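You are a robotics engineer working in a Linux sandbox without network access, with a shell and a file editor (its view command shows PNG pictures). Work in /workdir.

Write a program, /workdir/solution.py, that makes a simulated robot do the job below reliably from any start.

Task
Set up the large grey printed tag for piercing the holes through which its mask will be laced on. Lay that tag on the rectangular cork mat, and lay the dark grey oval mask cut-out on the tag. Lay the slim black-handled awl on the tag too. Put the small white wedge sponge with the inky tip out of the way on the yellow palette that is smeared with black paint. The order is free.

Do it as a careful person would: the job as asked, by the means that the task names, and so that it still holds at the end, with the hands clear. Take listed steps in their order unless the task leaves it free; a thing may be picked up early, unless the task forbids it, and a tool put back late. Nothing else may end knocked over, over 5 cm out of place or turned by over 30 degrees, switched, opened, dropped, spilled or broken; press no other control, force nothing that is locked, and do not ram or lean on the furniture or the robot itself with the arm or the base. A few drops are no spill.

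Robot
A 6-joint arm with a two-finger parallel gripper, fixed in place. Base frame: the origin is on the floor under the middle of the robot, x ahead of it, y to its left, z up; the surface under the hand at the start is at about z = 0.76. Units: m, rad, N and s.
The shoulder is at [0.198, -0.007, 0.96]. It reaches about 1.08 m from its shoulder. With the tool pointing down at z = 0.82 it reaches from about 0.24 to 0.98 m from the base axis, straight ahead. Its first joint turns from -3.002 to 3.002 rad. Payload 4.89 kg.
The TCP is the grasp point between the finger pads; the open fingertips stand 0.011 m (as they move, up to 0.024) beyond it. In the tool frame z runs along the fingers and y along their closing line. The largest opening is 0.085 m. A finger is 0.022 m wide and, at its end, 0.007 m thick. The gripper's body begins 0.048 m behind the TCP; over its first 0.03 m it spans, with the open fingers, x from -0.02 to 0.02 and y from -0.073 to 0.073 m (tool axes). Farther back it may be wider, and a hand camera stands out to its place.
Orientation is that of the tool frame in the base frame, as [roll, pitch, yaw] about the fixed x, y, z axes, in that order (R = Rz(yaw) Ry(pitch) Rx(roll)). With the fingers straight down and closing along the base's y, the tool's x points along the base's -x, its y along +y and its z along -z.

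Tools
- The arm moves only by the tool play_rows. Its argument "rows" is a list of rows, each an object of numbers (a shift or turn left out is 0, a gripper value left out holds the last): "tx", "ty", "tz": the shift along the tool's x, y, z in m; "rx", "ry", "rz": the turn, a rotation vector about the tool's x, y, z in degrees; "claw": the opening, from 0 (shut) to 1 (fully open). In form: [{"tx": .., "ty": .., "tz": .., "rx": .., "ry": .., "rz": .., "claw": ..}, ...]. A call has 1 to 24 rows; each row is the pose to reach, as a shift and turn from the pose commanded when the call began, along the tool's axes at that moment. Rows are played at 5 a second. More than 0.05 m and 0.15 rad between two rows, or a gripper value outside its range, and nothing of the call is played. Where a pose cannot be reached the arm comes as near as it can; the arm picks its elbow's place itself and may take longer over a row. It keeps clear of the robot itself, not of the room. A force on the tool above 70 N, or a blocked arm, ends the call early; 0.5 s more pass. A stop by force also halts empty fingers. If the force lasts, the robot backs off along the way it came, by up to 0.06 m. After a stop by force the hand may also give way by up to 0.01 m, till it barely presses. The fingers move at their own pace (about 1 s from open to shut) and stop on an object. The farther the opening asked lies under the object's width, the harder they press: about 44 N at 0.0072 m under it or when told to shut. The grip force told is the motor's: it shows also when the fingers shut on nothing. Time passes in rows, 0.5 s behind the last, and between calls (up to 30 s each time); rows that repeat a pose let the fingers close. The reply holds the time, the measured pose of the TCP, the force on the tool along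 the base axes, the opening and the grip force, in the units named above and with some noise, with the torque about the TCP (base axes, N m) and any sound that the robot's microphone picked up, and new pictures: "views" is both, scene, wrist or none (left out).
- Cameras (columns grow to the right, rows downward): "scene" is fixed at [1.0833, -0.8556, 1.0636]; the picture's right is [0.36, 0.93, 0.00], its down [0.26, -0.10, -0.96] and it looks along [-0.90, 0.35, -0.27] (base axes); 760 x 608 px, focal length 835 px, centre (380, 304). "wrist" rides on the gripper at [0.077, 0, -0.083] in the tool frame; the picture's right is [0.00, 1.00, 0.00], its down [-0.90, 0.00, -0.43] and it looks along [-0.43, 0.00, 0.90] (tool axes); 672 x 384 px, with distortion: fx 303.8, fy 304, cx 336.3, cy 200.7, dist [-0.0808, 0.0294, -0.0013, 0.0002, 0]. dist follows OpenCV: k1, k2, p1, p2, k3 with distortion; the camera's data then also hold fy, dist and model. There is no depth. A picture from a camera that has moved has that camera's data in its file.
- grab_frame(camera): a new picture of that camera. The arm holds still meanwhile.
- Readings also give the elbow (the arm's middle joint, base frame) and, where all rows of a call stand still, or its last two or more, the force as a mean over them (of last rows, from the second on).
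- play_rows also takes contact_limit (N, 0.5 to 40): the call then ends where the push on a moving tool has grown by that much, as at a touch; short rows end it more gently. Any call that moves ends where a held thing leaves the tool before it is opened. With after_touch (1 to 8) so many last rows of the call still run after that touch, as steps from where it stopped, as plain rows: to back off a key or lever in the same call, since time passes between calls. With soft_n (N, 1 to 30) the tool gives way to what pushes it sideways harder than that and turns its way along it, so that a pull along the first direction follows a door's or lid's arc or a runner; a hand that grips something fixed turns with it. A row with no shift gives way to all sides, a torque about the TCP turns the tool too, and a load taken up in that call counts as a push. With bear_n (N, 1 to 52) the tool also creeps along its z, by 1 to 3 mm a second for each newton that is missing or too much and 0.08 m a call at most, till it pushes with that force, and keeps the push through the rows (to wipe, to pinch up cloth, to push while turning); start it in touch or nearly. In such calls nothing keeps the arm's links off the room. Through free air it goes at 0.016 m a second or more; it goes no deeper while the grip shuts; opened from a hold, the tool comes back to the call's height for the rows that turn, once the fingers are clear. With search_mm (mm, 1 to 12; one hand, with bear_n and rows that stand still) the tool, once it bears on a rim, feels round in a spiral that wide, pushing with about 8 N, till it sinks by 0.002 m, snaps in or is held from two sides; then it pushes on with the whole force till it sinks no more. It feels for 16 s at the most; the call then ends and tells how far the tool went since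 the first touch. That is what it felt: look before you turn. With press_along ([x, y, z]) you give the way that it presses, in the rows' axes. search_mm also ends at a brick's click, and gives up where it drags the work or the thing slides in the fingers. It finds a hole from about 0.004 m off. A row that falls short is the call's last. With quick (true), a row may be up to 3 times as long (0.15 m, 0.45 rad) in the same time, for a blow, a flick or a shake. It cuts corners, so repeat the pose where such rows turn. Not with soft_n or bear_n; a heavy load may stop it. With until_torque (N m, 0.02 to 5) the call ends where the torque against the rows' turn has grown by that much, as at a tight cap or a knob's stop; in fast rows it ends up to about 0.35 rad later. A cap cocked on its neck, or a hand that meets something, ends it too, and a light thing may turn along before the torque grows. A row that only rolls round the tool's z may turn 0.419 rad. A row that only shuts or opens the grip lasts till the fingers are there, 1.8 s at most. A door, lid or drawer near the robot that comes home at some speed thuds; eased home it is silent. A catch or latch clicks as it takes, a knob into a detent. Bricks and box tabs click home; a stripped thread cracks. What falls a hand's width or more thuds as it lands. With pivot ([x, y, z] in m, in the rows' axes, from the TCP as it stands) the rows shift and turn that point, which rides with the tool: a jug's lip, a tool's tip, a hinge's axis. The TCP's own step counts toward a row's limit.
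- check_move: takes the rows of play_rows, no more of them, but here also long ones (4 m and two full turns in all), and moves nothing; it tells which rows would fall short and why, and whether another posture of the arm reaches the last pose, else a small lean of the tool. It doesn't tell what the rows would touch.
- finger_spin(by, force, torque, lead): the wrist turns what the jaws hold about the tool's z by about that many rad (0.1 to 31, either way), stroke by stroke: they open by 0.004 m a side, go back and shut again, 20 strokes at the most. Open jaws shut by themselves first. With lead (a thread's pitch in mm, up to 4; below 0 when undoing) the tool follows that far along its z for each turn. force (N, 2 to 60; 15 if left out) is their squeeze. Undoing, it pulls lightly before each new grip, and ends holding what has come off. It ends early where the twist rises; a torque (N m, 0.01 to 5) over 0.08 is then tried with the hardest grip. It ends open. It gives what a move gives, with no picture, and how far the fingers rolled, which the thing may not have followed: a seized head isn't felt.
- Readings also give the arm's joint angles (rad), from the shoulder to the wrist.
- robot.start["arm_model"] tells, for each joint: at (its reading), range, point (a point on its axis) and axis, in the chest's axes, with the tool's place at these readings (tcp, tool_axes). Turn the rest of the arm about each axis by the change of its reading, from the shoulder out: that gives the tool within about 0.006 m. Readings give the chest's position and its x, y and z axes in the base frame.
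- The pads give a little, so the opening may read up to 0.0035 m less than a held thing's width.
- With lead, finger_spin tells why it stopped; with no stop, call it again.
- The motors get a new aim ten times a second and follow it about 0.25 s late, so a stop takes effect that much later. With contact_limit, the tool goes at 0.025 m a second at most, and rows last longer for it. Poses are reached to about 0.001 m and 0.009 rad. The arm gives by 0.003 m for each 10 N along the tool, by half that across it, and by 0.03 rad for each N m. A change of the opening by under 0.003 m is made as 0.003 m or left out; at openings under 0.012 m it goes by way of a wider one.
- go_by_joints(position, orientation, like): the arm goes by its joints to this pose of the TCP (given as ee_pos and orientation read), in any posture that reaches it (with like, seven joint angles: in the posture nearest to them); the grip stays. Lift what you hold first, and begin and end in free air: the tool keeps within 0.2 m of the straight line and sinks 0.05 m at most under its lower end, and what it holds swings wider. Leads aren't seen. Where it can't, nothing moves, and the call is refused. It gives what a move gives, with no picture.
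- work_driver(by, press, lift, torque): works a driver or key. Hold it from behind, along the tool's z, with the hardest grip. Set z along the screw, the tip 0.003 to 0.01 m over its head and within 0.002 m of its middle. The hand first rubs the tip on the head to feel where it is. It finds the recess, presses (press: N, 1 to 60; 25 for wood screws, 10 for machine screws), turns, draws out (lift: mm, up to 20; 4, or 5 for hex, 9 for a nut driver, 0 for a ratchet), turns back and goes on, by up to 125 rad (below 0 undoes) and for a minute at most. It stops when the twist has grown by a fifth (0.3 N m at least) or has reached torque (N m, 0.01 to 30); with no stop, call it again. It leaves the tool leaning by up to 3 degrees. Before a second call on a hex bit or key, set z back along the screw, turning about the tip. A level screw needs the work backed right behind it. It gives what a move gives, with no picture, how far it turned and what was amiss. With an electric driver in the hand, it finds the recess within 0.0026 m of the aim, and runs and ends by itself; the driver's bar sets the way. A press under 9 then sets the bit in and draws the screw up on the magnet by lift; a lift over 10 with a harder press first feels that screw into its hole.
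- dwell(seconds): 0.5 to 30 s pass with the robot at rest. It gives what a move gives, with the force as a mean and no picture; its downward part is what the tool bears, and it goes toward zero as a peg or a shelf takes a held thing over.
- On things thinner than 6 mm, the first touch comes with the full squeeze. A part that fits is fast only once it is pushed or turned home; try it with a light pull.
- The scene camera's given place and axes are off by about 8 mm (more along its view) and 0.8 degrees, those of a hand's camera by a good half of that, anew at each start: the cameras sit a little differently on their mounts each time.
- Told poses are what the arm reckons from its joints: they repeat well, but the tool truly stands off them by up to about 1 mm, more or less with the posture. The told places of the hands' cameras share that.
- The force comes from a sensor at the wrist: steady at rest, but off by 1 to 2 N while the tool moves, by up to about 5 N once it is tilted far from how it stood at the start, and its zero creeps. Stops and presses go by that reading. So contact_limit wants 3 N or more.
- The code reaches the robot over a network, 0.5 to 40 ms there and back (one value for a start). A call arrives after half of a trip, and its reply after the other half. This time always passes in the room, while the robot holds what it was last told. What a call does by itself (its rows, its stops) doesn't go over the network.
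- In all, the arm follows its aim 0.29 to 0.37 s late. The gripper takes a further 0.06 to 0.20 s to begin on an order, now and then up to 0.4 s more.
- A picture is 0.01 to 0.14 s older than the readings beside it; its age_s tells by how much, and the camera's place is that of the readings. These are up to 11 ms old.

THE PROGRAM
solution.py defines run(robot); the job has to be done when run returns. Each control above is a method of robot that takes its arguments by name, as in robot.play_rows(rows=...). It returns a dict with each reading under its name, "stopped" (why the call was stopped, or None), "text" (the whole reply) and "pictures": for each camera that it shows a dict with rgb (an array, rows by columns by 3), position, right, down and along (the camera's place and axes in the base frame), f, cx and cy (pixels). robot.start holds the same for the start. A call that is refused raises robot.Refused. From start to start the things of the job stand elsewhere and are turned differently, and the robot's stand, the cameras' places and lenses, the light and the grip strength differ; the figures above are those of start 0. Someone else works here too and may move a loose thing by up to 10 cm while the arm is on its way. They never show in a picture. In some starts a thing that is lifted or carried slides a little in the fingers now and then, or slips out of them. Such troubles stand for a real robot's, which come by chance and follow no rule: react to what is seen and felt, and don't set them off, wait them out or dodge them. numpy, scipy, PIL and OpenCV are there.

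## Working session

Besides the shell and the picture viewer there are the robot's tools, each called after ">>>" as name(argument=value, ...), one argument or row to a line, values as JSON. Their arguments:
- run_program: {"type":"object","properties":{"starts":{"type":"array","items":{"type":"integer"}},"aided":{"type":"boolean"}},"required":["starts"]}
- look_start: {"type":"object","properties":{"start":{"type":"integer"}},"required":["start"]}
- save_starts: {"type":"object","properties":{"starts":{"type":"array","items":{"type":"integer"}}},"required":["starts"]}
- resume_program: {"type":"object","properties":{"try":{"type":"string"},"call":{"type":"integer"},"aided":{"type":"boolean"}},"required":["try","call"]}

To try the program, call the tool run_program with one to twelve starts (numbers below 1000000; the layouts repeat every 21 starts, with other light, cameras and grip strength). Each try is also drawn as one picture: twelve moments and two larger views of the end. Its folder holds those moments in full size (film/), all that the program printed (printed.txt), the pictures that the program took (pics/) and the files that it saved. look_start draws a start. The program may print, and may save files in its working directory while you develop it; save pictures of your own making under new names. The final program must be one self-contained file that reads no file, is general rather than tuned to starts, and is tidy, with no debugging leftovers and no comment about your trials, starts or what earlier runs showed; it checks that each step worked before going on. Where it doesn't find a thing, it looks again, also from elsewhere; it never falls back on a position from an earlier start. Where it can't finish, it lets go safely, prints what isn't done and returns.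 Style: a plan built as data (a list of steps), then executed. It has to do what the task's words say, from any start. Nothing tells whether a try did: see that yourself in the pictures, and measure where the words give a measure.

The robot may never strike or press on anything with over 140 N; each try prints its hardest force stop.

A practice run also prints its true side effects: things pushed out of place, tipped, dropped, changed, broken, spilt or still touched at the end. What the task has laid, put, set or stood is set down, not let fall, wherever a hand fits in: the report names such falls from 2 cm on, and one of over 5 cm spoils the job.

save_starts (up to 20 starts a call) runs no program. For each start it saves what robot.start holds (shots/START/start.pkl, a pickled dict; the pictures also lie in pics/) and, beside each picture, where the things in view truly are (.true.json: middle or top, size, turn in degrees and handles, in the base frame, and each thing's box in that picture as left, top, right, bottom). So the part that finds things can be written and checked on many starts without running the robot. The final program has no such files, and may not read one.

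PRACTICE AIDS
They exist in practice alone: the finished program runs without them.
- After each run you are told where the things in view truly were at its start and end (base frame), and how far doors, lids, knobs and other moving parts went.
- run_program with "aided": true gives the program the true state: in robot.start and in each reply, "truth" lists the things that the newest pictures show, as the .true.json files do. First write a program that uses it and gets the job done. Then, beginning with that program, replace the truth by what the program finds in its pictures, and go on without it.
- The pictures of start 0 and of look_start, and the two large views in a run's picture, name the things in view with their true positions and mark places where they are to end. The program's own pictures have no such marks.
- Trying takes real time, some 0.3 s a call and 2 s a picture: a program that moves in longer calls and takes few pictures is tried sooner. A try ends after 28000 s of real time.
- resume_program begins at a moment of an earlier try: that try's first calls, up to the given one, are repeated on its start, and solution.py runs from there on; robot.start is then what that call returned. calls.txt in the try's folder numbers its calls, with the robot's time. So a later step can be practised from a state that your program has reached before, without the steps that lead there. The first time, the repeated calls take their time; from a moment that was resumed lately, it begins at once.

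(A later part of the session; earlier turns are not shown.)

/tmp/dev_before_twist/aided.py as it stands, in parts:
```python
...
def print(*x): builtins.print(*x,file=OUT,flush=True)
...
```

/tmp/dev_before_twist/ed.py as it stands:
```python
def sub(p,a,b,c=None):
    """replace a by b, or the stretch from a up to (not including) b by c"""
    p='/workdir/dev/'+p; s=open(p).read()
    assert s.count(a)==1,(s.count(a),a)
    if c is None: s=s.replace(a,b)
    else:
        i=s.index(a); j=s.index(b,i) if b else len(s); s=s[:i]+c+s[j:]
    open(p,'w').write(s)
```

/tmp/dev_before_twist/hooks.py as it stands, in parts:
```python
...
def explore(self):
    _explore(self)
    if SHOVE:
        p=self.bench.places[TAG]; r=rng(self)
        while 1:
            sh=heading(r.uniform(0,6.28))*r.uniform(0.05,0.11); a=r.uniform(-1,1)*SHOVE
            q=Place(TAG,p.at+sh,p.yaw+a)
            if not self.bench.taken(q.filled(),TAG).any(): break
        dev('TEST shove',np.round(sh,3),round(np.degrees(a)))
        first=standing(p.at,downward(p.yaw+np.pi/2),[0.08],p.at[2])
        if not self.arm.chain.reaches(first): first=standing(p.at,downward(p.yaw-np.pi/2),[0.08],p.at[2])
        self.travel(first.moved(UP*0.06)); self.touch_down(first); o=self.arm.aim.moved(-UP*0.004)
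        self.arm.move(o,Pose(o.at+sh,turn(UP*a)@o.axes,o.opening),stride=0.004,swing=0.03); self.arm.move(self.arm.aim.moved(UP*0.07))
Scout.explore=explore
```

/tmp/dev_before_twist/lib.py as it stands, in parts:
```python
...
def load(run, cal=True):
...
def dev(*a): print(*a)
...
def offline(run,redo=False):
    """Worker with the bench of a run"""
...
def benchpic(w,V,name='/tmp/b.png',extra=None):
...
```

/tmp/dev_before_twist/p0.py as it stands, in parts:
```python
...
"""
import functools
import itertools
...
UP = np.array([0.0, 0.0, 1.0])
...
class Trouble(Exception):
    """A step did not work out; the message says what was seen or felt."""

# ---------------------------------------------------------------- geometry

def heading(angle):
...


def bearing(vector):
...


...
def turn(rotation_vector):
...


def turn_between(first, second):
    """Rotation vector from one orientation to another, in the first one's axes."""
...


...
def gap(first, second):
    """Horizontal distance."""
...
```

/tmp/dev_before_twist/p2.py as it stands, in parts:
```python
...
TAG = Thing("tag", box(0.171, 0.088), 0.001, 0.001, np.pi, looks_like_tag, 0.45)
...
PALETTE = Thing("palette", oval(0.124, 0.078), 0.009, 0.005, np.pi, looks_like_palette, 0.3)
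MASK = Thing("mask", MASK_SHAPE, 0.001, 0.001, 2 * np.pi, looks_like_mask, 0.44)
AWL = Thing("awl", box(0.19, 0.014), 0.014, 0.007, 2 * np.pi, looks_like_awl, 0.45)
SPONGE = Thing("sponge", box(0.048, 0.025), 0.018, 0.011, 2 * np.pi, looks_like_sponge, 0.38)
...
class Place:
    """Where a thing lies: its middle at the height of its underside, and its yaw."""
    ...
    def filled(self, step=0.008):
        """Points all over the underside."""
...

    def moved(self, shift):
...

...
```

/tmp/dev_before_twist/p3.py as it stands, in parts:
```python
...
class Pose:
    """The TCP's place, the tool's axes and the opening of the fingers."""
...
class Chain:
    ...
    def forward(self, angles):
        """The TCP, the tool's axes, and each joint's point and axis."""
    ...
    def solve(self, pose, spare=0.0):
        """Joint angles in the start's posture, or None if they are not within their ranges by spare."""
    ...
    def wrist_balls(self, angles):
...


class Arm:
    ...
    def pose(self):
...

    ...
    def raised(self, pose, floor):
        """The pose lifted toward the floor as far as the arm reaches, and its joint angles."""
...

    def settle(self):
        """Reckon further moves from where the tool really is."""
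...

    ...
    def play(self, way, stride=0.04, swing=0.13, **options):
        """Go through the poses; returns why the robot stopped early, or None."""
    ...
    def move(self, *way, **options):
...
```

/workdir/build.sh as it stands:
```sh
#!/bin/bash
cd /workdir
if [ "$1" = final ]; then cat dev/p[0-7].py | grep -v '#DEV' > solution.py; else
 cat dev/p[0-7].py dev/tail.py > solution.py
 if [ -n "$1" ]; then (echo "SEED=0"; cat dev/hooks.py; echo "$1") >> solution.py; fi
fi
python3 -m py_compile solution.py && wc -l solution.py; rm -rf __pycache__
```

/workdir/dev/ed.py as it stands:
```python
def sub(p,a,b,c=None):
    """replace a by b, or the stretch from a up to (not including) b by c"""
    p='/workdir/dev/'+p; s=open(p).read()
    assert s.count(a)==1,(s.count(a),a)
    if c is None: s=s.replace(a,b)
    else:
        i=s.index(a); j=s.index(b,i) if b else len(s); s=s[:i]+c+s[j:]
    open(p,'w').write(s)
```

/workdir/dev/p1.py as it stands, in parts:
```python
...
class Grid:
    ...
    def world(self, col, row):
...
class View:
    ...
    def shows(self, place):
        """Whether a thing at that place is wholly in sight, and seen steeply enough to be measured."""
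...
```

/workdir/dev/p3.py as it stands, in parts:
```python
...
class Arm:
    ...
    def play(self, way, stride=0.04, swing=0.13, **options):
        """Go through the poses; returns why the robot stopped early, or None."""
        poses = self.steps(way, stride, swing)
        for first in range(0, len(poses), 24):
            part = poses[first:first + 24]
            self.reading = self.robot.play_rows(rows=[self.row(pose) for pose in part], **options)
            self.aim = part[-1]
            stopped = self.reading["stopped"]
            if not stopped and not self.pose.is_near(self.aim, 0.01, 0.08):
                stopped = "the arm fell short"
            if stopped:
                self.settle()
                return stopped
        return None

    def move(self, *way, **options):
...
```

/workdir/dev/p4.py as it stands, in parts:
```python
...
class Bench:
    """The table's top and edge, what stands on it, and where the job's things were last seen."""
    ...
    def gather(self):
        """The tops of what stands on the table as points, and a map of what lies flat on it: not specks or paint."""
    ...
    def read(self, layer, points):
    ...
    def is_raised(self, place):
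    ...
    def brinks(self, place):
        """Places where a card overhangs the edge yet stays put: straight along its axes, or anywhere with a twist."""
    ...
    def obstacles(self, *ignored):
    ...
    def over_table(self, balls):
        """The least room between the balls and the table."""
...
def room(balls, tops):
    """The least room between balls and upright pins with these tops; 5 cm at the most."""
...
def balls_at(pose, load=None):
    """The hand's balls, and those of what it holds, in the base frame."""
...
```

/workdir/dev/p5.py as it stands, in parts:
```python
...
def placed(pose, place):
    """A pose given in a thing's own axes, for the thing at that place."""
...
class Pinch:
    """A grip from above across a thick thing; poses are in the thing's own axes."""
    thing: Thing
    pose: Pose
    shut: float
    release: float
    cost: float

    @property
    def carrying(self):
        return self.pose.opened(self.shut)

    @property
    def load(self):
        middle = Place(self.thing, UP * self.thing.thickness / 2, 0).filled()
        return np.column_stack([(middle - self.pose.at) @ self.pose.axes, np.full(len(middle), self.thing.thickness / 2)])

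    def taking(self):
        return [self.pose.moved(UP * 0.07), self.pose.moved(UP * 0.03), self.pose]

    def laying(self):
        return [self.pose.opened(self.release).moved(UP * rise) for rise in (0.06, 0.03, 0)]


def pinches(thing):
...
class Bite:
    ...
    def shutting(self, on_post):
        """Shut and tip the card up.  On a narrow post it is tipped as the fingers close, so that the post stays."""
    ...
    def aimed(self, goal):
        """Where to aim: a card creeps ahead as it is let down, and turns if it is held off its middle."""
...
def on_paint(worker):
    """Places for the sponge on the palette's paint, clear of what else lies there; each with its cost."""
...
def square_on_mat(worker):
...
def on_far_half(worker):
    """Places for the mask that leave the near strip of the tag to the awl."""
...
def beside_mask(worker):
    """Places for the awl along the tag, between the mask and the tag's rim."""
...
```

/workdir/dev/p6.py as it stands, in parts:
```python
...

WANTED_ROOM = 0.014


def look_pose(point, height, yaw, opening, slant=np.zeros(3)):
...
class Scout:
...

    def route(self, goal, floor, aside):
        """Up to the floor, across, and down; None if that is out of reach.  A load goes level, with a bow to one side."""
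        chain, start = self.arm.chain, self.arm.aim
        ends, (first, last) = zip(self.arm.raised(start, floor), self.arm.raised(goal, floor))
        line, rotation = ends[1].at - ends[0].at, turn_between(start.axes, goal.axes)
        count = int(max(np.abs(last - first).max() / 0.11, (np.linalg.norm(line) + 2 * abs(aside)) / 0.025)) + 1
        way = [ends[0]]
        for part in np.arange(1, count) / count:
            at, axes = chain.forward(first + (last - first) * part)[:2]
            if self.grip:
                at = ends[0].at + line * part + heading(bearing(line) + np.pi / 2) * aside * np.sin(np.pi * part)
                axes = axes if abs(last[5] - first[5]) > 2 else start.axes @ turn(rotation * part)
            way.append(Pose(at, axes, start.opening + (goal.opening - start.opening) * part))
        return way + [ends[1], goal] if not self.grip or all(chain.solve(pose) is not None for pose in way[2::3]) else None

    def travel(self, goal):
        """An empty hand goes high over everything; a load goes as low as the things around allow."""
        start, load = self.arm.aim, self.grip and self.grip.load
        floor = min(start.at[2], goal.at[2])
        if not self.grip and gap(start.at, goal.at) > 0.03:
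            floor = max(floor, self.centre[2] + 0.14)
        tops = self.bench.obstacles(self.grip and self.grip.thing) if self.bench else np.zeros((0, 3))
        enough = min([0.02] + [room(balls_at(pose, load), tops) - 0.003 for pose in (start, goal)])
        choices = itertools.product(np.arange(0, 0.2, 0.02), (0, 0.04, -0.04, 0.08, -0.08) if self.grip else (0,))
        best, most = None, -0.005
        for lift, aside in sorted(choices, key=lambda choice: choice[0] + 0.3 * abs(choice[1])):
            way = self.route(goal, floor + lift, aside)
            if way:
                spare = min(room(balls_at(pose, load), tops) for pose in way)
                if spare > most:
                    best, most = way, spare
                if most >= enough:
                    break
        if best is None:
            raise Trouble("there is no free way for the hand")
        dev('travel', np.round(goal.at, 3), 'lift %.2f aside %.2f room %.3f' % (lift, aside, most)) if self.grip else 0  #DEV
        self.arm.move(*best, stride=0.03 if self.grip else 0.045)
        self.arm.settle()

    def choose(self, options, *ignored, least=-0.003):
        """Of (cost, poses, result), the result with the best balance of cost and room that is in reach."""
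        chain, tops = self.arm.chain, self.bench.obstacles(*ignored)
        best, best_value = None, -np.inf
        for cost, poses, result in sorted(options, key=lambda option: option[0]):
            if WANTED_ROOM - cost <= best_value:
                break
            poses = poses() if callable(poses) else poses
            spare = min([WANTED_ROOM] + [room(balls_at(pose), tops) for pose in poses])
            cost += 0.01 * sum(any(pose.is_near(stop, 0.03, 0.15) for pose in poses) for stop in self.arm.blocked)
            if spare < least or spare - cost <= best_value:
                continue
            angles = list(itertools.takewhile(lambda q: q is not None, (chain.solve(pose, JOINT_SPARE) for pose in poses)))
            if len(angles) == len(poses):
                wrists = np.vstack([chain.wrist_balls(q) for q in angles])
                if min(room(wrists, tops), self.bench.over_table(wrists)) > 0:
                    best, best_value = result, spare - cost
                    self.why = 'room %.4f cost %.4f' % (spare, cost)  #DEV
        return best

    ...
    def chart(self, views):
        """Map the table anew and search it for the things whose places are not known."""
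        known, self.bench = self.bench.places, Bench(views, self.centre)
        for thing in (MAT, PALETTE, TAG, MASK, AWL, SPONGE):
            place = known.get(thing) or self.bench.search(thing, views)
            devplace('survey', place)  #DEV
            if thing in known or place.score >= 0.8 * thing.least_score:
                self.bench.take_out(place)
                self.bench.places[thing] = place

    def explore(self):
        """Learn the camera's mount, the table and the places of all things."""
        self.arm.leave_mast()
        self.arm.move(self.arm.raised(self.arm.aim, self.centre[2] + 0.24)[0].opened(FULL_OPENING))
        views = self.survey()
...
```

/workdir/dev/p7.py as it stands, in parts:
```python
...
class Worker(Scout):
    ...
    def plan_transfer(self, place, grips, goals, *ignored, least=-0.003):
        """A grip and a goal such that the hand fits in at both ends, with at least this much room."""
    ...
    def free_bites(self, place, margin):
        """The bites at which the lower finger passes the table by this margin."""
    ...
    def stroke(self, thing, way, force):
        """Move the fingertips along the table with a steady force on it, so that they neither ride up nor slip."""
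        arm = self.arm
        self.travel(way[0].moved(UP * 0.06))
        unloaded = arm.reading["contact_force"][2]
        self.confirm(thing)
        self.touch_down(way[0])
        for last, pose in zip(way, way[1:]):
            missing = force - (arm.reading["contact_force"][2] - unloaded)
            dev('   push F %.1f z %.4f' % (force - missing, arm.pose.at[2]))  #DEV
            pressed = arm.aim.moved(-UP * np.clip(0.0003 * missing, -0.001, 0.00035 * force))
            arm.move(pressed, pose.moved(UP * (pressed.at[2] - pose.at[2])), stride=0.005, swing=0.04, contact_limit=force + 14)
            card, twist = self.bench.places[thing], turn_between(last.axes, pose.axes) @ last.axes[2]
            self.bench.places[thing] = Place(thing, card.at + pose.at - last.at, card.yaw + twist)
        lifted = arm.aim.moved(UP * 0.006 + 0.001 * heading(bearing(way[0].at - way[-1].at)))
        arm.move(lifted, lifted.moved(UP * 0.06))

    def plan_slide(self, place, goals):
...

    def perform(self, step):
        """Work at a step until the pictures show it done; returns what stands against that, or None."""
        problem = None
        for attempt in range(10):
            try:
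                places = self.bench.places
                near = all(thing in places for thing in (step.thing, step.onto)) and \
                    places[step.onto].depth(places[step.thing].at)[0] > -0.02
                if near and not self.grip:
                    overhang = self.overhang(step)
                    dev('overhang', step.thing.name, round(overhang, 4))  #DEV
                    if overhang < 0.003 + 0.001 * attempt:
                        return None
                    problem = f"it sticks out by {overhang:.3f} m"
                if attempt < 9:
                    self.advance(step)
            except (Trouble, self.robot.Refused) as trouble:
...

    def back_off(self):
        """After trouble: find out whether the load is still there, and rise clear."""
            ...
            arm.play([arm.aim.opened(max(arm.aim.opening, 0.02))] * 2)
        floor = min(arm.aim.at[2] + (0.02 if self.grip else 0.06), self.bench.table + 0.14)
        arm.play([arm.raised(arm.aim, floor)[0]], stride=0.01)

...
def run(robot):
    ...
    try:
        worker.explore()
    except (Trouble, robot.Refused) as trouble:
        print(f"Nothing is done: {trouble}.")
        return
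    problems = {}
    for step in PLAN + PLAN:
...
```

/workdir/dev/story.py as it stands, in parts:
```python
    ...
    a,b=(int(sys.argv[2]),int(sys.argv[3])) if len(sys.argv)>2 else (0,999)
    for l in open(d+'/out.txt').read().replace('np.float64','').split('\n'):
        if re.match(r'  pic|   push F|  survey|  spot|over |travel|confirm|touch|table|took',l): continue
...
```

View /workdir/runs/025_start135/film.png

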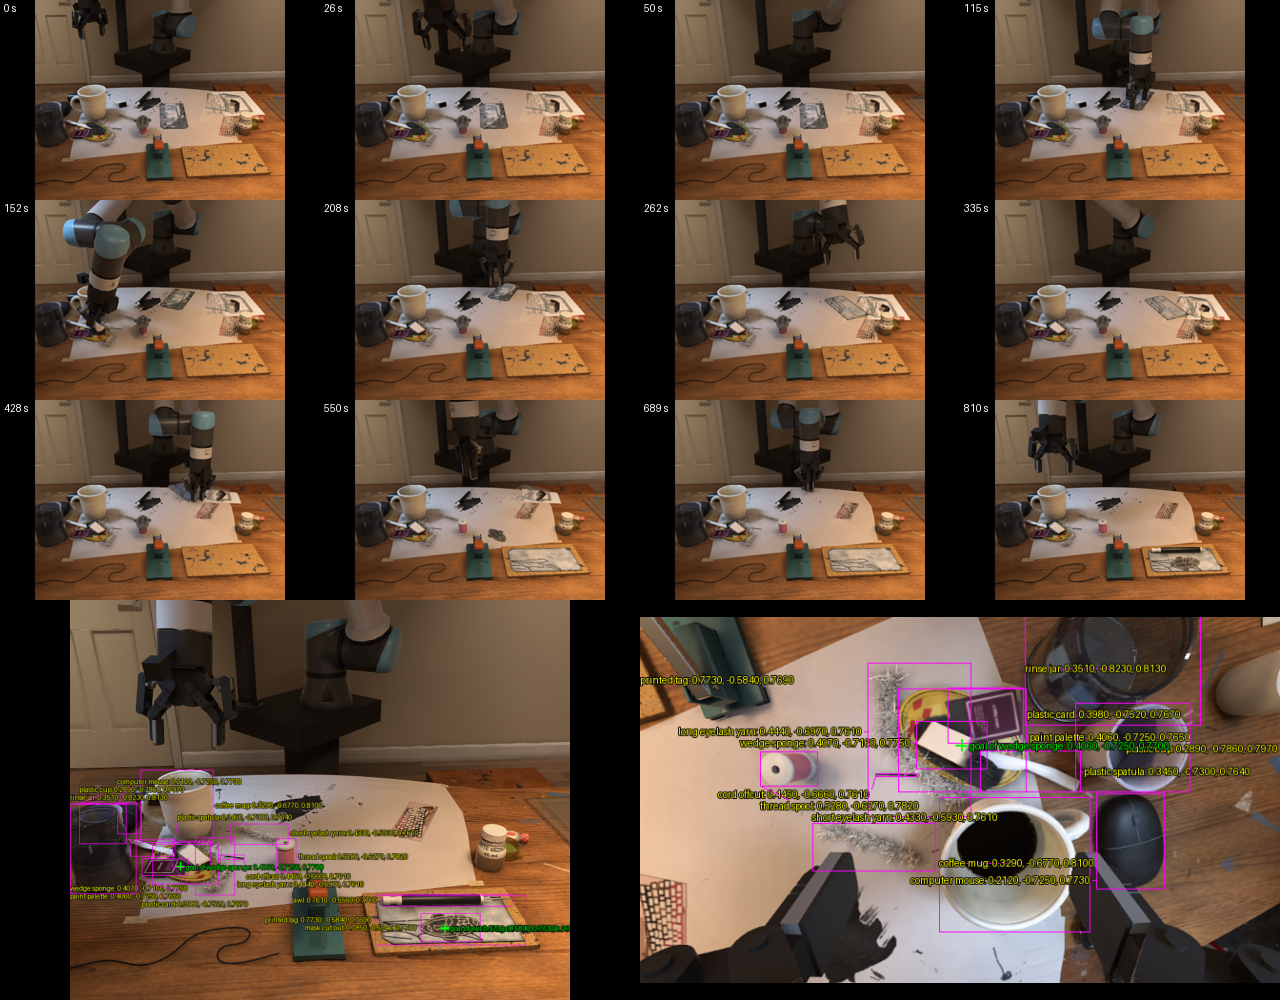

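```bash
cd /workdir/runs/025_start135; n=$(grep -n "STOP call 93" out.txt | cut -d: -f1); sed -n "$((n-8)),$((n+42))p" out.txt | sed 's/np.float64//g' | grep -v "  pic" | cut -c1-150; sed -n 84,97p calls.txt | tr '\n' ';'; ls film
```

```text
     [moved call 84] printed tag [ 0.46  -0.369  0.761] -> [ 0.438 -0.296  0.761] -163.0 0
  spot tag 0.86 [ 0.4376 -0.2963  0.7596] 107 err 0mm
plan tag room 0.0102 cost 0.0025 bite 377 0.049 -1 lay -45
confirm tag 0.92
took tag 0.0013 36.4
travel [ 0.777 -0.522  0.857] lift 0.00 aside 0.00 room 0.036
  STOP call 93 stopped in row 3: the held thing left the tool; the commanded pose is now the measured one
TROUBLE stopped in row 3: the held thing left the tool; the commanded pose is now the measured one
     [moved call 97] printed tag [ 0.438 -0.296  0.761] -> [ 0.575 -0.357  0.761] -114.0 180
     [moved call 97] lid [ 0.754 -0.419  0.818] -> [ 0.758 -0.421  0.818] 20.0 0
     [moved call 97] medium jar [ 0.754 -0.419  0.79 ] -> [ 0.758 -0.421  0.79 ] 20.0 0
     [moved call 97] brick stencil [ 0.704 -0.409  0.76 ] -> [ 0.711 -0.425  0.76 ] None None
     [moved call 97] shallow paint pot [ 0.751 -0.37   0.768] -> [ 0.756 -0.372  0.768] -134.0 0
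     [moved call 97] leaf stencil [ 0.626 -0.331  0.761] -> [ 0.658 -0.339  0.761] None None
  spot mat 0.88 [ 0.7711 -0.5804  0.7596] 45 err 0mm
  spot tag 0.18 [ 0.6922 -0.4469  0.7596] 125 err 148mm
     [moved call 101] painted sheet [ 0.644 -0.249  0.76 ] -> [ 0.672 -0.261  0.76 ] None None
  spot tag 0.19 [ 0.6926 -0.4469  0.7596] 125 err 148mm
  spot tag 0.22 [ 0.7574 -0.2981  0.7596] 21 err 192mm
  spot tag 0.19 [ 0.6954 -0.4465  0.7596] 129 err 150mm
  survey mat 0.88 [ 0.7711 -0.5804  0.7596] 45 err 0mm
  survey palette 0.63 [ 0.4067 -0.7236  0.7596] 0 err 2mm
  survey tag 0.72 [ 0.5751 -0.3568  0.7596] 155 err 0mm
  survey mask 0.63 [ 0.5305 -0.6308  0.8016] -43 err 2mm
  survey awl 0.73 [ 0.3663 -0.458   0.7596] 113 err 10mm
  survey sponge 0.79 [ 0.4141 -0.7159  0.7686] -177 err 7mm
84 211.7 s grab_frame;85 220.8 s play_rows;86 220.8 s grab_frame;87 222.1 s play_rows;88 225.1 s play_rows;89 228.8 s play_rows;90 230.0 s play_rows;91 235.5 s play_rows;92 240.9 s play_rows;93 242.1 s play_rows;94 243.5 s play_rows;95 245.2 s play_rows;96 248.4 s play_rows;97 248.4 s grab_frame;00_0s.png
01_26s.png
02_50s.png
03_115s.png
04_152s.png
05_208s.png
06_262s.png
07_335s.png
08_428s.png
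09_550s.png
10_689s.png
11_810s.png
```

View /workdir/runs/025_start135/film/05_208s.png

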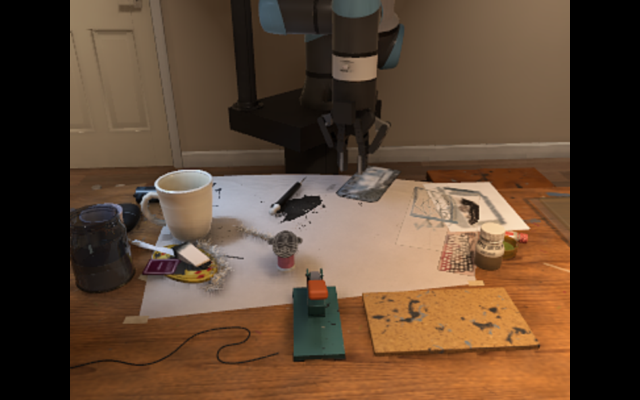

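```bash
cd /workdir/dev; cat > /tmp/t8.py <<'E'
exec(open('/workdir/dev/lib.py').read())
w,L,V=offline('025_start135'); b=w.bench
tag=Place(TAG,np.array([0.4376,-0.2963,0.7596]),np.radians(107)); b.places[TAG]=tag
bite,goal=w.plan_transfer(tag,w.free_bites(tag,0.004),square_on_mat(w))
print(np.degrees(bite.yaw+tag.yaw),bite.aside)
w.arm.aim=placed(bite.shutting(False)[-1],tag).moved(UP*0.028); w.grip=bite
ways=[]; w.arm.move=lambda *way,**k: ways.append(way); w.arm.settle=lambda:None
w.travel(placed(bite.carrying,bite.aimed(goal)).moved(UP*0.025))
way=ways[0]; P=np.vstack([p.world(bite.load[:,:3]) for p in way[::3]])
for p in way[::2]:
    l=p.world(bite.load[:,:3]); print(np.round(p.at,3),'low %.3f'%l[:,2].min(),'jar %.3f'%np.hypot(l[:,0]-0.754,l[:,1]+0.419).min())
benchpic(w,V,'/tmp/b.png',P[P[:,2]<0.82]); im=cv2.imread('/tmp/b.png'); cv2.imwrite('/tmp/a.png',im[150:750,350:1050])
E
python3 /tmp/t8.py
```

```text
  survey mat 0.93 [ 0.7699 -0.5796  0.7596] 45
  survey palette 0.45 [ 0.4079 -0.7236  0.7596] -2
  survey tag 0.85 [ 0.5247 -0.4816  0.7596] 133
  survey mask 0.63 [ 0.531  -0.6311  0.8016] -43
  survey awl 0.79 [ 0.3635 -0.4588  0.7596] 112
  survey sponge 0.58 [ 0.3307 -0.5516  0.7596] -12
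377.0 0.049125000000000016
travel [ 0.776 -0.522  0.857] lift 0.00 aside 0.00 room 0.036
[ 0.391 -0.259  0.842] low 0.788 jar 0.258
[ 0.41  -0.272  0.843] low 0.778 jar 0.222
[ 0.429 -0.285  0.844] low 0.769 jar 0.190
[ 0.449 -0.299  0.844] low 0.762 jar 0.169
[ 0.468 -0.312  0.845] low 0.757 jar 0.160
[ 0.487 -0.325  0.846] low 0.754 jar 0.164
[ 0.506 -0.338  0.847] low 0.753 jar 0.174
[ 0.526 -0.351  0.847] low 0.755 jar 0.180
[ 0.545 -0.364  0.848] low 0.758 jar 0.167
[ 0.564 -0.377  0.849] low 0.762 jar 0.146
[ 0.583 -0.39   0.85 ] low 0.768 jar 0.122
[ 0.603 -0.404  0.85 ] low 0.749 jar 0.099
[ 0.622 -0.417  0.851] low 0.729 jar 0.079
[ 0.641 -0.43   0.852] low 0.713 jar 0.066
[ 0.661 -0.443  0.853] low 0.704 jar 0.061
[ 0.68  -0.456  0.853] low 0.702 jar 0.061
[ 0.699 -0.469  0.854] low 0.707 jar 0.056
[ 0.718 -0.482  0.855] low 0.720 jar 0.058
[ 0.738 -0.495  0.856] low 0.740 jar 0.065
[ 0.757 -0.508  0.856] low 0.764 jar 0.078
[ 0.776 -0.522  0.857] low 0.793 jar 0.094
```

View /tmp/a.png

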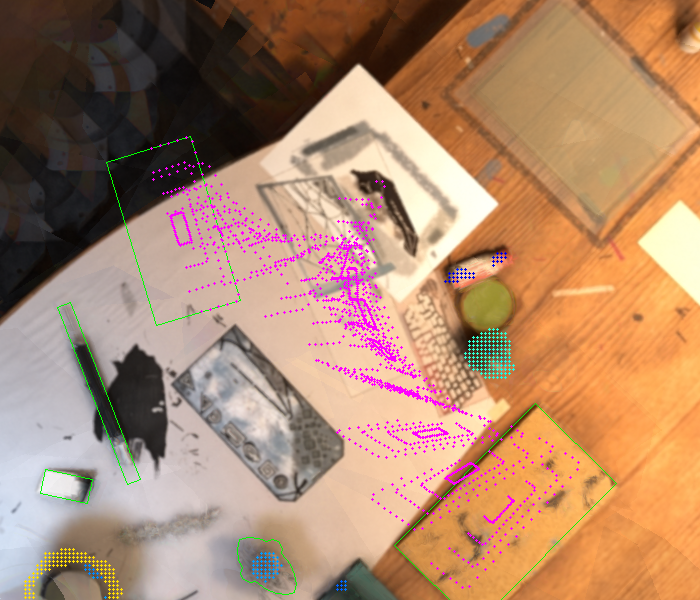

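```bash
cd /workdir/dev; cat > /tmp/e.py <<'E'
exec(open('/workdir/dev/ed.py').read())
sub('p0.py','''# ---------------------------------------------------------------- geometry''','''class Slip(Trouble):
    """What was under or between the fingers has left them."""


# ---------------------------------------------------------------- geometry''')
sub('p3.py','''        if stopped:
            if "left the tool" not in stopped:
                self.blocked.append(self.pose)
            raise Trouble(stopped)
''','''        if stopped and "left the tool" in stopped:
            raise Slip(stopped)
        if stopped:
            self.blocked.append(self.pose)
            raise Trouble(stopped)
''')
sub('p6.py','''        enough = min([0.02] + [room(balls_at(pose, load), tops) - 0.003 for pose in (start, goal)])
''','''
        def clearance(poses):
            balls = [balls_at(pose, load) for pose in poses]
            return min([room(each, tops) for each in balls] + [self.bench.over_table(each) for each in balls if self.grip])

        enough = min(0.02, clearance([start, goal]) - 0.003)
''')
sub('p6.py','''            if way:
                spare = min(room(balls_at(pose, load), tops) for pose in way)
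''','''            if way:
                spare = clearance(way)
''')
sub('p6.py','''                wrists = np.vstack([chain.wrist_balls(q) for q in angles])
                if min(room(wrists, tops), self.bench.over_table(wrists)) > 0:
''','''                wrists = np.vstack([chain.wrist_balls(q) for q in angles])
                cost += 0.008 * (np.ptp(angles, axis=0)[5] > LONG_ROLL)
                if spare - cost > best_value and min(room(wrists, tops), self.bench.over_table(wrists)) > 0:
''')
sub('p6.py',"abs(last[5] - first[5]) > 2 else","abs(last[5] - first[5]) > LONG_ROLL else")
sub('p6.py',"WANTED_ROOM = 0.014\n","WANTED_ROOM = 0.014\nLONG_ROLL = 3.0          # a turn of the last joint beyond which a load cannot be kept level\n")
sub('p6.py','''        known, self.bench = self.bench.places, Bench(views, self.centre)
''','''        earlier, self.bench = self.bench, Bench(views, self.centre)
        known = earlier.places
''')
sub('p6.py','''                self.bench.places[thing] = place

    def explore''','''                self.bench.places[thing] = place
        if known:
            self.bench.strewn |= earlier.strewn
            self.bench.gather()

    def explore''')
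sub('p7.py','''            arm.move(pressed, pose.moved(UP * (pressed.at[2] - pose.at[2])), stride=0.005, swing=0.04, contact_limit=force + 14)
''','''            with contextlib.suppress(Slip):
                arm.move(pressed, pose.moved(UP * (pressed.at[2] - pose.at[2])), stride=0.005, swing=0.04, contact_limit=force + 14)
''')
sub('p7.py','''        arm.move(lifted, lifted.moved(UP * 0.06))
''','''        with contextlib.suppress(Slip):
            arm.move(lifted)
        arm.move(lifted.moved(UP * 0.06))
''')
sub('p0.py','import functools','import contextlib\nimport functools')
sub('p7.py','self.bench.table + 0.14)\n        arm.play([arm.raised','self.centre[2] + 0.14)\n        arm.play([arm.raised')
sub('p7.py','''    def perform(self, step):''','''    def prepare(self):
        """Explore the table; returns what stands against that, or None."""
        for _ in range(3):
            try:
                return self.explore()
            except (Trouble, self.robot.Refused) as trouble:
                dev('TROUBLE', str(trouble)[:150])  #DEV
                problem = str(trouble)
                self.back_off()
        return problem

    def perform(self, step):''')
sub('p7.py','''    try:
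        worker.explore()
''','''    problems = {}''','''    problem = worker.prepare()
    if problem:
        print(f"Nothing is done ({problem}).")
        return
''')
sub('hooks.py',"[0.08],p.at[2])\n        if not","[0.04],p.at[2])\n        if not")
sub('hooks.py',"[0.08],p.at[2])","[0.04],p.at[2])")
sub('hooks.py',"        self.arm.move(o,Pose(o.at+sh,turn(UP*a)@o.axes,o.opening),stride=0.004,swing=0.03); self.arm.move(self.arm.aim.moved(UP*0.07))",
"""        e=Pose(o.at+sh,turn(UP*a)@o.axes,o.opening)
        for _ in range(4):
            if not self.arm.play([e],stride=0.005,swing=0.04): break
        self.arm.play([self.arm.aim.moved(UP*0.01)]); self.arm.move(self.arm.aim.moved(UP*0.07))""")
E
python3 /tmp/e.py; python3 /tmp/t8.py | head -30; cat > /tmp/t9.py <<'E'
exec(open('/workdir/dev/lib.py').read())
# j6 differences and lowest load point on normal carries
for run in ('020_start130','020_start132','025_start135'):
    w,L,V=offline(run); b=w.bench; ch=w.arm.chain
    w.seen_in[PALETTE]=[l['view'] for l in L if l['tag']=='look' and l['view'].shows(b.places[PALETTE])][0]
    ways=[]; w.arm.move=lambda *way,**k: ways.append(way); w.arm.settle=lambda:None
    def carry(place,grip,goal):
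        s=placed(grip.shutting(b.is_raised(place))[-1] if isinstance(grip,Bite) else grip.carrying,place).moved(UP*0.028); w.arm.aim=s; w.grip=grip
        g=placed(grip.carrying,grip.aimed(goal) if isinstance(grip,Bite) else goal).moved(UP*0.025); w.travel(g); w.grip=None
        print('   ',place.thing.name,w.why,'dq',np.round(ch.solve(g)-ch.solve(s),1),'low %.3f'%min(p.world(grip.load[:,:3])[:,2].min() for p in ways[-1])); b.places[place.thing]=goal
    p=b.places[SPONGE]; carry(p,*w.plan_transfer(p,list(pinches(SPONGE)),on_paint(w)))
    t=b.places[TAG]; end=[e for _,e,m in b.brinks(t)][1]; b.places.pop(AWL)
    carry(end,*w.plan_transfer(end,w.free_bites(end,0.004),square_on_mat(w)))
    p=b.places[MASK]; carry(p,*w.plan_transfer(p,w.free_bites(p,0.004),on_far_half(w)))
    for y in range(0,360,90):
        p=Place(AWL,t.at+[-0.2,0.05,0],np.radians(y+30)); carry(p,*w.plan_transfer(p,list(pinches(AWL)),beside_mask(w)))
E
python3 /tmp/t9.py
```

```text
377.0 0.049125000000000016
travel [ 0.776 -0.522  0.857] lift 0.00 aside -0.04 room 0.026
[ 0.391 -0.259  0.842] low 0.788 jar 0.258
[ 0.419 -0.292  0.844] low 0.787 jar 0.233
[ 0.449 -0.325  0.845] low 0.787 jar 0.215
[ 0.479 -0.356  0.846] low 0.788 jar 0.197
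[ 0.51  -0.385  0.848] low 0.788 jar 0.170
[ 0.544 -0.411  0.849] low 0.788 jar 0.135
[ 0.579 -0.435  0.85 ] low 0.789 jar 0.096
[ 0.616 -0.456  0.852] low 0.789 jar 0.065
[ 0.654 -0.475  0.853] low 0.790 jar 0.054
[ 0.694 -0.492  0.854] low 0.791 jar 0.056
[ 0.735 -0.507  0.856] low 0.792 jar 0.063
[ 0.776 -0.522  0.857] low 0.793 jar 0.094
travel [ 0.313 -0.751  0.823] lift 0.08 aside 0.00 room 0.006
    sponge room 0.0140 cost 0.0060 dq [ 0.4  0.5 -1.  -0.7  0.8 -3. ] low 0.803
travel [ 0.607 -0.622  0.858] lift 0.00 aside 0.00 room 0.025
    tag room 0.0140 cost 0.0025 dq [-0.2  0.5 -0.9  0.4 -1.1 -1.7] low 0.788
travel [ 0.687 -0.6    0.851] lift 0.00 aside 0.04 room 0.021
    mask room 0.0124 cost 0.0134 dq [ 0.7  0.4 -1.  -1.3  1.4  1.7] low 0.796
travel [ 0.643 -0.594  0.82 ] lift 0.04 aside -0.04 room 0.023
    awl room 0.0140 cost 0.0074 dq [ 0.6  0.7 -1.2 -0.6 -0.  -2.8] low 0.801
travel [ 0.643 -0.594  0.82 ] lift 0.00 aside 0.00 room 0.028
    awl room 0.0140 cost 0.0074 dq [ 0.6  0.7 -1.2 -0.6 -0.  -1.3] low 0.795
travel [ 0.643 -0.594  0.82 ] lift 0.00 aside 0.00 room 0.024
    awl room 0.0140 cost 0.0074 dq [ 0.6  0.7 -1.2 -0.6  0.   0.3] low 0.795
travel [ 0.643 -0.594  0.82 ] lift 0.00 aside 0.00 room 0.028
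    awl room 0.0140 cost 0.0074 dq [ 0.6  0.7 -1.2 -0.6  0.  -1.3] low 0.795
travel [ 0.34  -0.718  0.823] lift 0.02 aside 0.08 room -0.000
    sponge room 0.0140 cost 0.0075 dq [ 0.4  0.6 -1.2 -1.   0.7 -2.7] low 0.803
travel [ 0.642 -0.587  0.858] lift 0.00 aside 0.00 room 0.025
    tag room 0.0140 cost 0.0025 dq [-0.3  0.5 -0.8  0.7 -1.  -1.9] low 0.788
travel [ 0.691 -0.61   0.85 ] lift 0.00 aside 0.04 room 0.022
    mask room 0.0108 cost 0.0127 dq [ 0.2  0.5 -1.5 -2.2 -0.3 -1.7] low 0.796
travel [ 0.679 -0.559  0.82 ] lift 0.04 aside -0.04 room 0.026
    awl room 0.0140 cost 0.0060 dq [ 0.5  0.7 -1.3 -0.6  0.  -2.9] low 0.801
travel [ 0.679 -0.559  0.82 ] lift 0.00 aside 0.00 room 0.028
    awl room 0.0140 cost 0.0060 dq [ 0.5  0.7 -1.3 -0.6  0.  -1.3] low 0.795
travel [ 0.679 -0.559  0.82 ] lift 0.00 aside 0.00 room 0.023
    awl room 0.0140 cost 0.0060 dq [ 0.5  0.7 -1.3 -0.6 -0.   0.3] low 0.795
travel [ 0.679 -0.559  0.82 ] lift 0.00 aside 0.00 room 0.028
    awl room 0.0140 cost 0.0060 dq [ 0.5  0.7 -1.3 -0.6 -0.  -1.3] low 0.795
travel [ 0.417 -0.724  0.825] lift 0.00 aside 0.08 room 0.012
    sponge room 0.0140 cost 0.0078 dq [-0.   0.6 -1.4 -1.3 -0.2  2.9] low 0.797
travel [ 0.712 -0.587  0.857] lift 0.00 aside 0.00 room 0.025
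    tag room 0.0140 cost 0.0025 dq [-0.3  0.5 -0.8  0.9 -0.9 -2. ] low 0.787
travel [ 0.755 -0.602  0.85 ] lift 0.00 aside 0.04 room 0.022
    mask room 0.0125 cost 0.0134 dq [ 0.2  0.4 -1.2 -1.7 -0.4 -1.3] low 0.795
travel [ 0.749 -0.559  0.82 ] lift 0.06 aside -0.08 room 0.030
    awl room 0.0140 cost 0.0074 dq [ 0.5  0.8 -1.5 -0.7  0.  -3. ] low 0.801
travel [ 0.749 -0.559  0.82 ] lift 0.00 aside 0.00 room 0.028
    awl room 0.0140 cost 0.0074 dq [ 0.5  0.8 -1.5 -0.7 -0.  -1.4] low 0.795
travel [ 0.749 -0.559  0.82 ] lift 0.00 aside 0.00 room 0.021
    awl room 0.0140 cost 0.0074 dq [ 0.5  0.8 -1.5 -0.7  0.   0.2] low 0.795
travel [ 0.749 -0.559  0.82 ] lift 0.00 aside 0.00 room 0.028
    awl room 0.0140 cost 0.0074 dq [ 0.5  0.8 -1.5 -0.7  0.  -1.4] low 0.795
```

```bash
cd /workdir/dev; cat > /tmp/t10.py <<'E'
exec(open('/workdir/dev/lib.py').read())
for run in ('020_start132',):
    w,L,V=offline(run); b=w.bench; ch=w.arm.chain
    w.seen_in[PALETTE]=[l['view'] for l in L if l['tag']=='look' and l['view'].shows(b.places[PALETTE])][0]
    p=b.places[SPONGE]; grip,goal=w.plan_transfer(p,list(pinches(SPONGE)),on_paint(w))
    s=placed(grip.carrying,p).moved(UP*0.028); w.arm.aim=s; w.grip=grip; g=placed(grip.carrying,goal).moved(UP*0.025)
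    tops=b.obstacles(SPONGE); print('axes z',np.round(s.axes[:,2],2),np.round(g.axes[:,2],2),'x',np.round(s.axes[:,0],2),np.round(g.axes[:,0],2))
    for lift in (0.02,0.08,0.12,0.18):
        way=w.route(g,0.79+lift,0)
        print(lift, way and ' '.join('%.0f'%(1000*room(balls_at(q,grip.load),tops)) for q in way), way and np.round([way[0].at[2],way[-2].at[2]],3))
    for dz in np.arange(0,0.14,0.02):
        B=balls_at(g.moved(UP*dz),grip.load); r=[room(x[None],tops) for x in B]; print('%.2f %.3f ball %d'%(dz,min(r),np.argmin(r)),end=' | ')
E
python3 /tmp/t10.py
```

```text
axes z [ 0.38 -0.13 -0.91] [-0.38  0.15 -0.91] x [ 0.86 -0.3   0.41] [-0.85  0.34  0.41]
0.02 23 11 1 -10 -15 -15 -15 -14 -15 -14 -15 -15 -14 -9 -9 -8 -9 -11 -17 -14 -8 -9 -8 -8 -6 0 0 [0.817 0.823]
0.08 37 32 26 20 12 4 -1 -8 -8 -8 -8 -8 -8 -9 -9 -8 -9 -9 -9 -9 -8 -9 -8 -8 -6 0 0 [0.87 0.87]
0.12 47 44 40 34 29 25 23 22 22 21 19 20 19 19 19 19 19 19 19 19 19 19 19 20 21 23 0 [0.91 0.91]
0.18 50 50 50 50 50 50 50 50 50 50 50 50 50 50 50 50 50 50 50 50 50 50 50 50 50 50 0 [0.97 0.97]
0.00 0.000 ball 43 | 0.02 0.000 ball 43 | 0.04 0.000 ball 43 | 0.06 0.001 ball 43 | 0.08 0.017 ball 43 | 0.10 0.035 ball 44 | 0.12 0.050 ball 0 | 0.14 0.050 ball 0 | 
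```

```bash
cd /workdir/dev; cat > /tmp/e.py <<'E'
exec(open('/workdir/dev/ed.py').read())
sub('p6.py','    def route(self','    def choose(self','''    def route(self, goal, floor, aside):
        """Up to the floor, across, and down; None if that is out of reach.  A load goes with a bow to one side."""
        chain, start = self.arm.chain, self.arm.aim
        ends, (first, last) = zip(self.arm.raised(start, floor), self.arm.raised(goal, floor))
        line, rotation = ends[1].at - ends[0].at, turn_between(start.axes, goal.axes)
        halfway = turn_between(start.axes @ turn(rotation / 2), chain.forward((first + last) / 2)[1])
        count = int(max(np.abs(last - first).max() / 0.11, (np.linalg.norm(line) + 2 * abs(aside)) / 0.025)) + 1
        way = [ends[0]]
        for part in np.arange(1, count) / count:
            at, axes = chain.forward(first + (last - first) * part)[:2]
            if self.grip:
                at = ends[0].at + line * part + heading(bearing(line) + np.pi / 2) * aside * np.sin(np.pi * part)
                axes = start.axes @ turn(rotation * part) if np.linalg.norm(halfway) < 1.2 else axes
            way.append(Pose(at, axes, start.opening + (goal.opening - start.opening) * part))
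        return way + [ends[1], goal] if not self.grip or all(chain.solve(pose) is not None for pose in way[2::3]) else None

    def clearance(self, pose, tops):
        if not self.grip:
            return room(balls_at(pose), tops)
        balls = balls_at(pose, self.grip.load)
        return min(room(balls, tops), self.bench.over_table(balls))

    def travel(self, goal):
        """An empty hand goes high over everything; a load goes as low as the things around allow."""
        start = self.arm.aim
        floor = min(start.at[2], goal.at[2])
        if not self.grip and gap(start.at, goal.at) > 0.03:
            floor = max(floor, self.centre[2] + 0.14)
        tops = self.bench.obstacles(self.grip and self.grip.thing) if self.bench else np.zeros((0, 3))
        ends = [(pose.at, self.clearance(pose, tops) - 0.003) for pose in (start, goal)]
        choices = itertools.product(np.arange(0, 0.2, 0.02), (0, 0.04, -0.04, 0.08, -0.08, 0.12, -0.12) if self.grip else (0,))
        best, least_lack = None, 0.015
        for lift, aside in sorted(choices, key=lambda choice: choice[0] + 0.3 * abs(choice[1])):
            way = self.route(goal, floor + lift, aside)
            if way:
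                lack = max(min([0.018] + [spare + 0.15 * gap(pose.at, at) for at, spare in ends]) - self.clearance(pose, tops)
                           for pose in way)
                if lack < least_lack:
                    best, least_lack = way, lack
                if lack <= 0:
                    break
        if best is None:
            raise Trouble("there is no free way for the hand")
        dev('travel', np.round(goal.at, 3), 'lift %.2f aside %.2f room %.3f' % (lift, aside, min(self.clearance(p, tops) for p in best))) if self.grip else 0  #DEV
        self.arm.move(*best, stride=0.03 if self.grip else 0.045)
        self.arm.settle()

''')
sub('p6.py',"LONG_ROLL = 3.0          # a turn of the last joint beyond which a load cannot be kept level\n","")
sub('p6.py',"cost += 0.008 * (np.ptp(angles, axis=0)[5] > LONG_ROLL)","cost += 0.008 * (np.ptp(angles, axis=0)[5] > np.pi)")
sub('p5.py','''    @property
    def load(self):
        middle = Place(self.thing, UP * self.thing.thickness / 2, 0).filled()
''','''    @functools.cached_property
    def load(self):
        radius = self.thing.thickness / 2
        middle = Place(self.thing, UP * radius, 0).filled() * [1 - radius / self.thing.length, 1 - radius / self.thing.width, 1]
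''')
sub('p5.py',"np.full(len(middle), self.thing.thickness / 2)])","np.full(len(middle), radius)])")
sub('p5.py','''    @property
    def load(self):
        points''','''    @functools.cached_property
    def load(self):
        points''')
E
python3 /tmp/e.py; time python3 /tmp/t9.py | grep travel
```

```text
travel [ 0.313 -0.751  0.823] lift 0.04 aside 0.08 room 0.012
travel [ 0.607 -0.622  0.858] lift 0.00 aside 0.00 room 0.025
travel [ 0.687 -0.6    0.851] lift 0.00 aside 0.04 room 0.021
travel [ 0.643 -0.594  0.82 ] lift 0.00 aside 0.00 room 0.028
travel [ 0.643 -0.594  0.82 ] lift 0.00 aside 0.00 room 0.028
travel [ 0.643 -0.594  0.82 ] lift 0.00 aside 0.00 room 0.028
travel [ 0.643 -0.594  0.82 ] lift 0.00 aside 0.00 room 0.028
travel [ 0.348 -0.717  0.823] lift 0.04 aside 0.12 room 0.013
travel [ 0.642 -0.587  0.858] lift 0.00 aside 0.00 room 0.025
travel [ 0.691 -0.61   0.85 ] lift 0.00 aside 0.04 room 0.022
travel [ 0.679 -0.559  0.82 ] lift 0.00 aside 0.00 room 0.028
travel [ 0.679 -0.559  0.82 ] lift 0.00 aside 0.00 room 0.028
travel [ 0.679 -0.559  0.82 ] lift 0.00 aside 0.00 room 0.027
travel [ 0.679 -0.559  0.82 ] lift 0.00 aside 0.00 room 0.028
travel [ 0.414 -0.722  0.825] lift 0.02 aside 0.08 room 0.011
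travel [ 0.712 -0.587  0.857] lift 0.00 aside 0.00 room 0.025
travel [ 0.755 -0.602  0.85 ] lift 0.00 aside 0.04 room 0.022
travel [ 0.749 -0.559  0.82 ] lift 0.00 aside 0.00 room 0.028
travel [ 0.749 -0.559  0.82 ] lift 0.00 aside 0.00 room 0.028
travel [ 0.749 -0.559  0.82 ] lift 0.00 aside 0.00 room 0.025
travel [ 0.749 -0.559  0.82 ] lift 0.00 aside 0.00 room 0.028
real	0m14.573s
user	0m15.969s
sys	0m0.896s
```

```bash
cd /workdir; sed -i 's/best, least_lack = None, 0.015/best, least_lack = None, 0.01/' dev/p6.py; ./build.sh "SHOVE=1.0; DROP={'mask':(0.05,0.6)}"
```

```text
1670 solution.py
```

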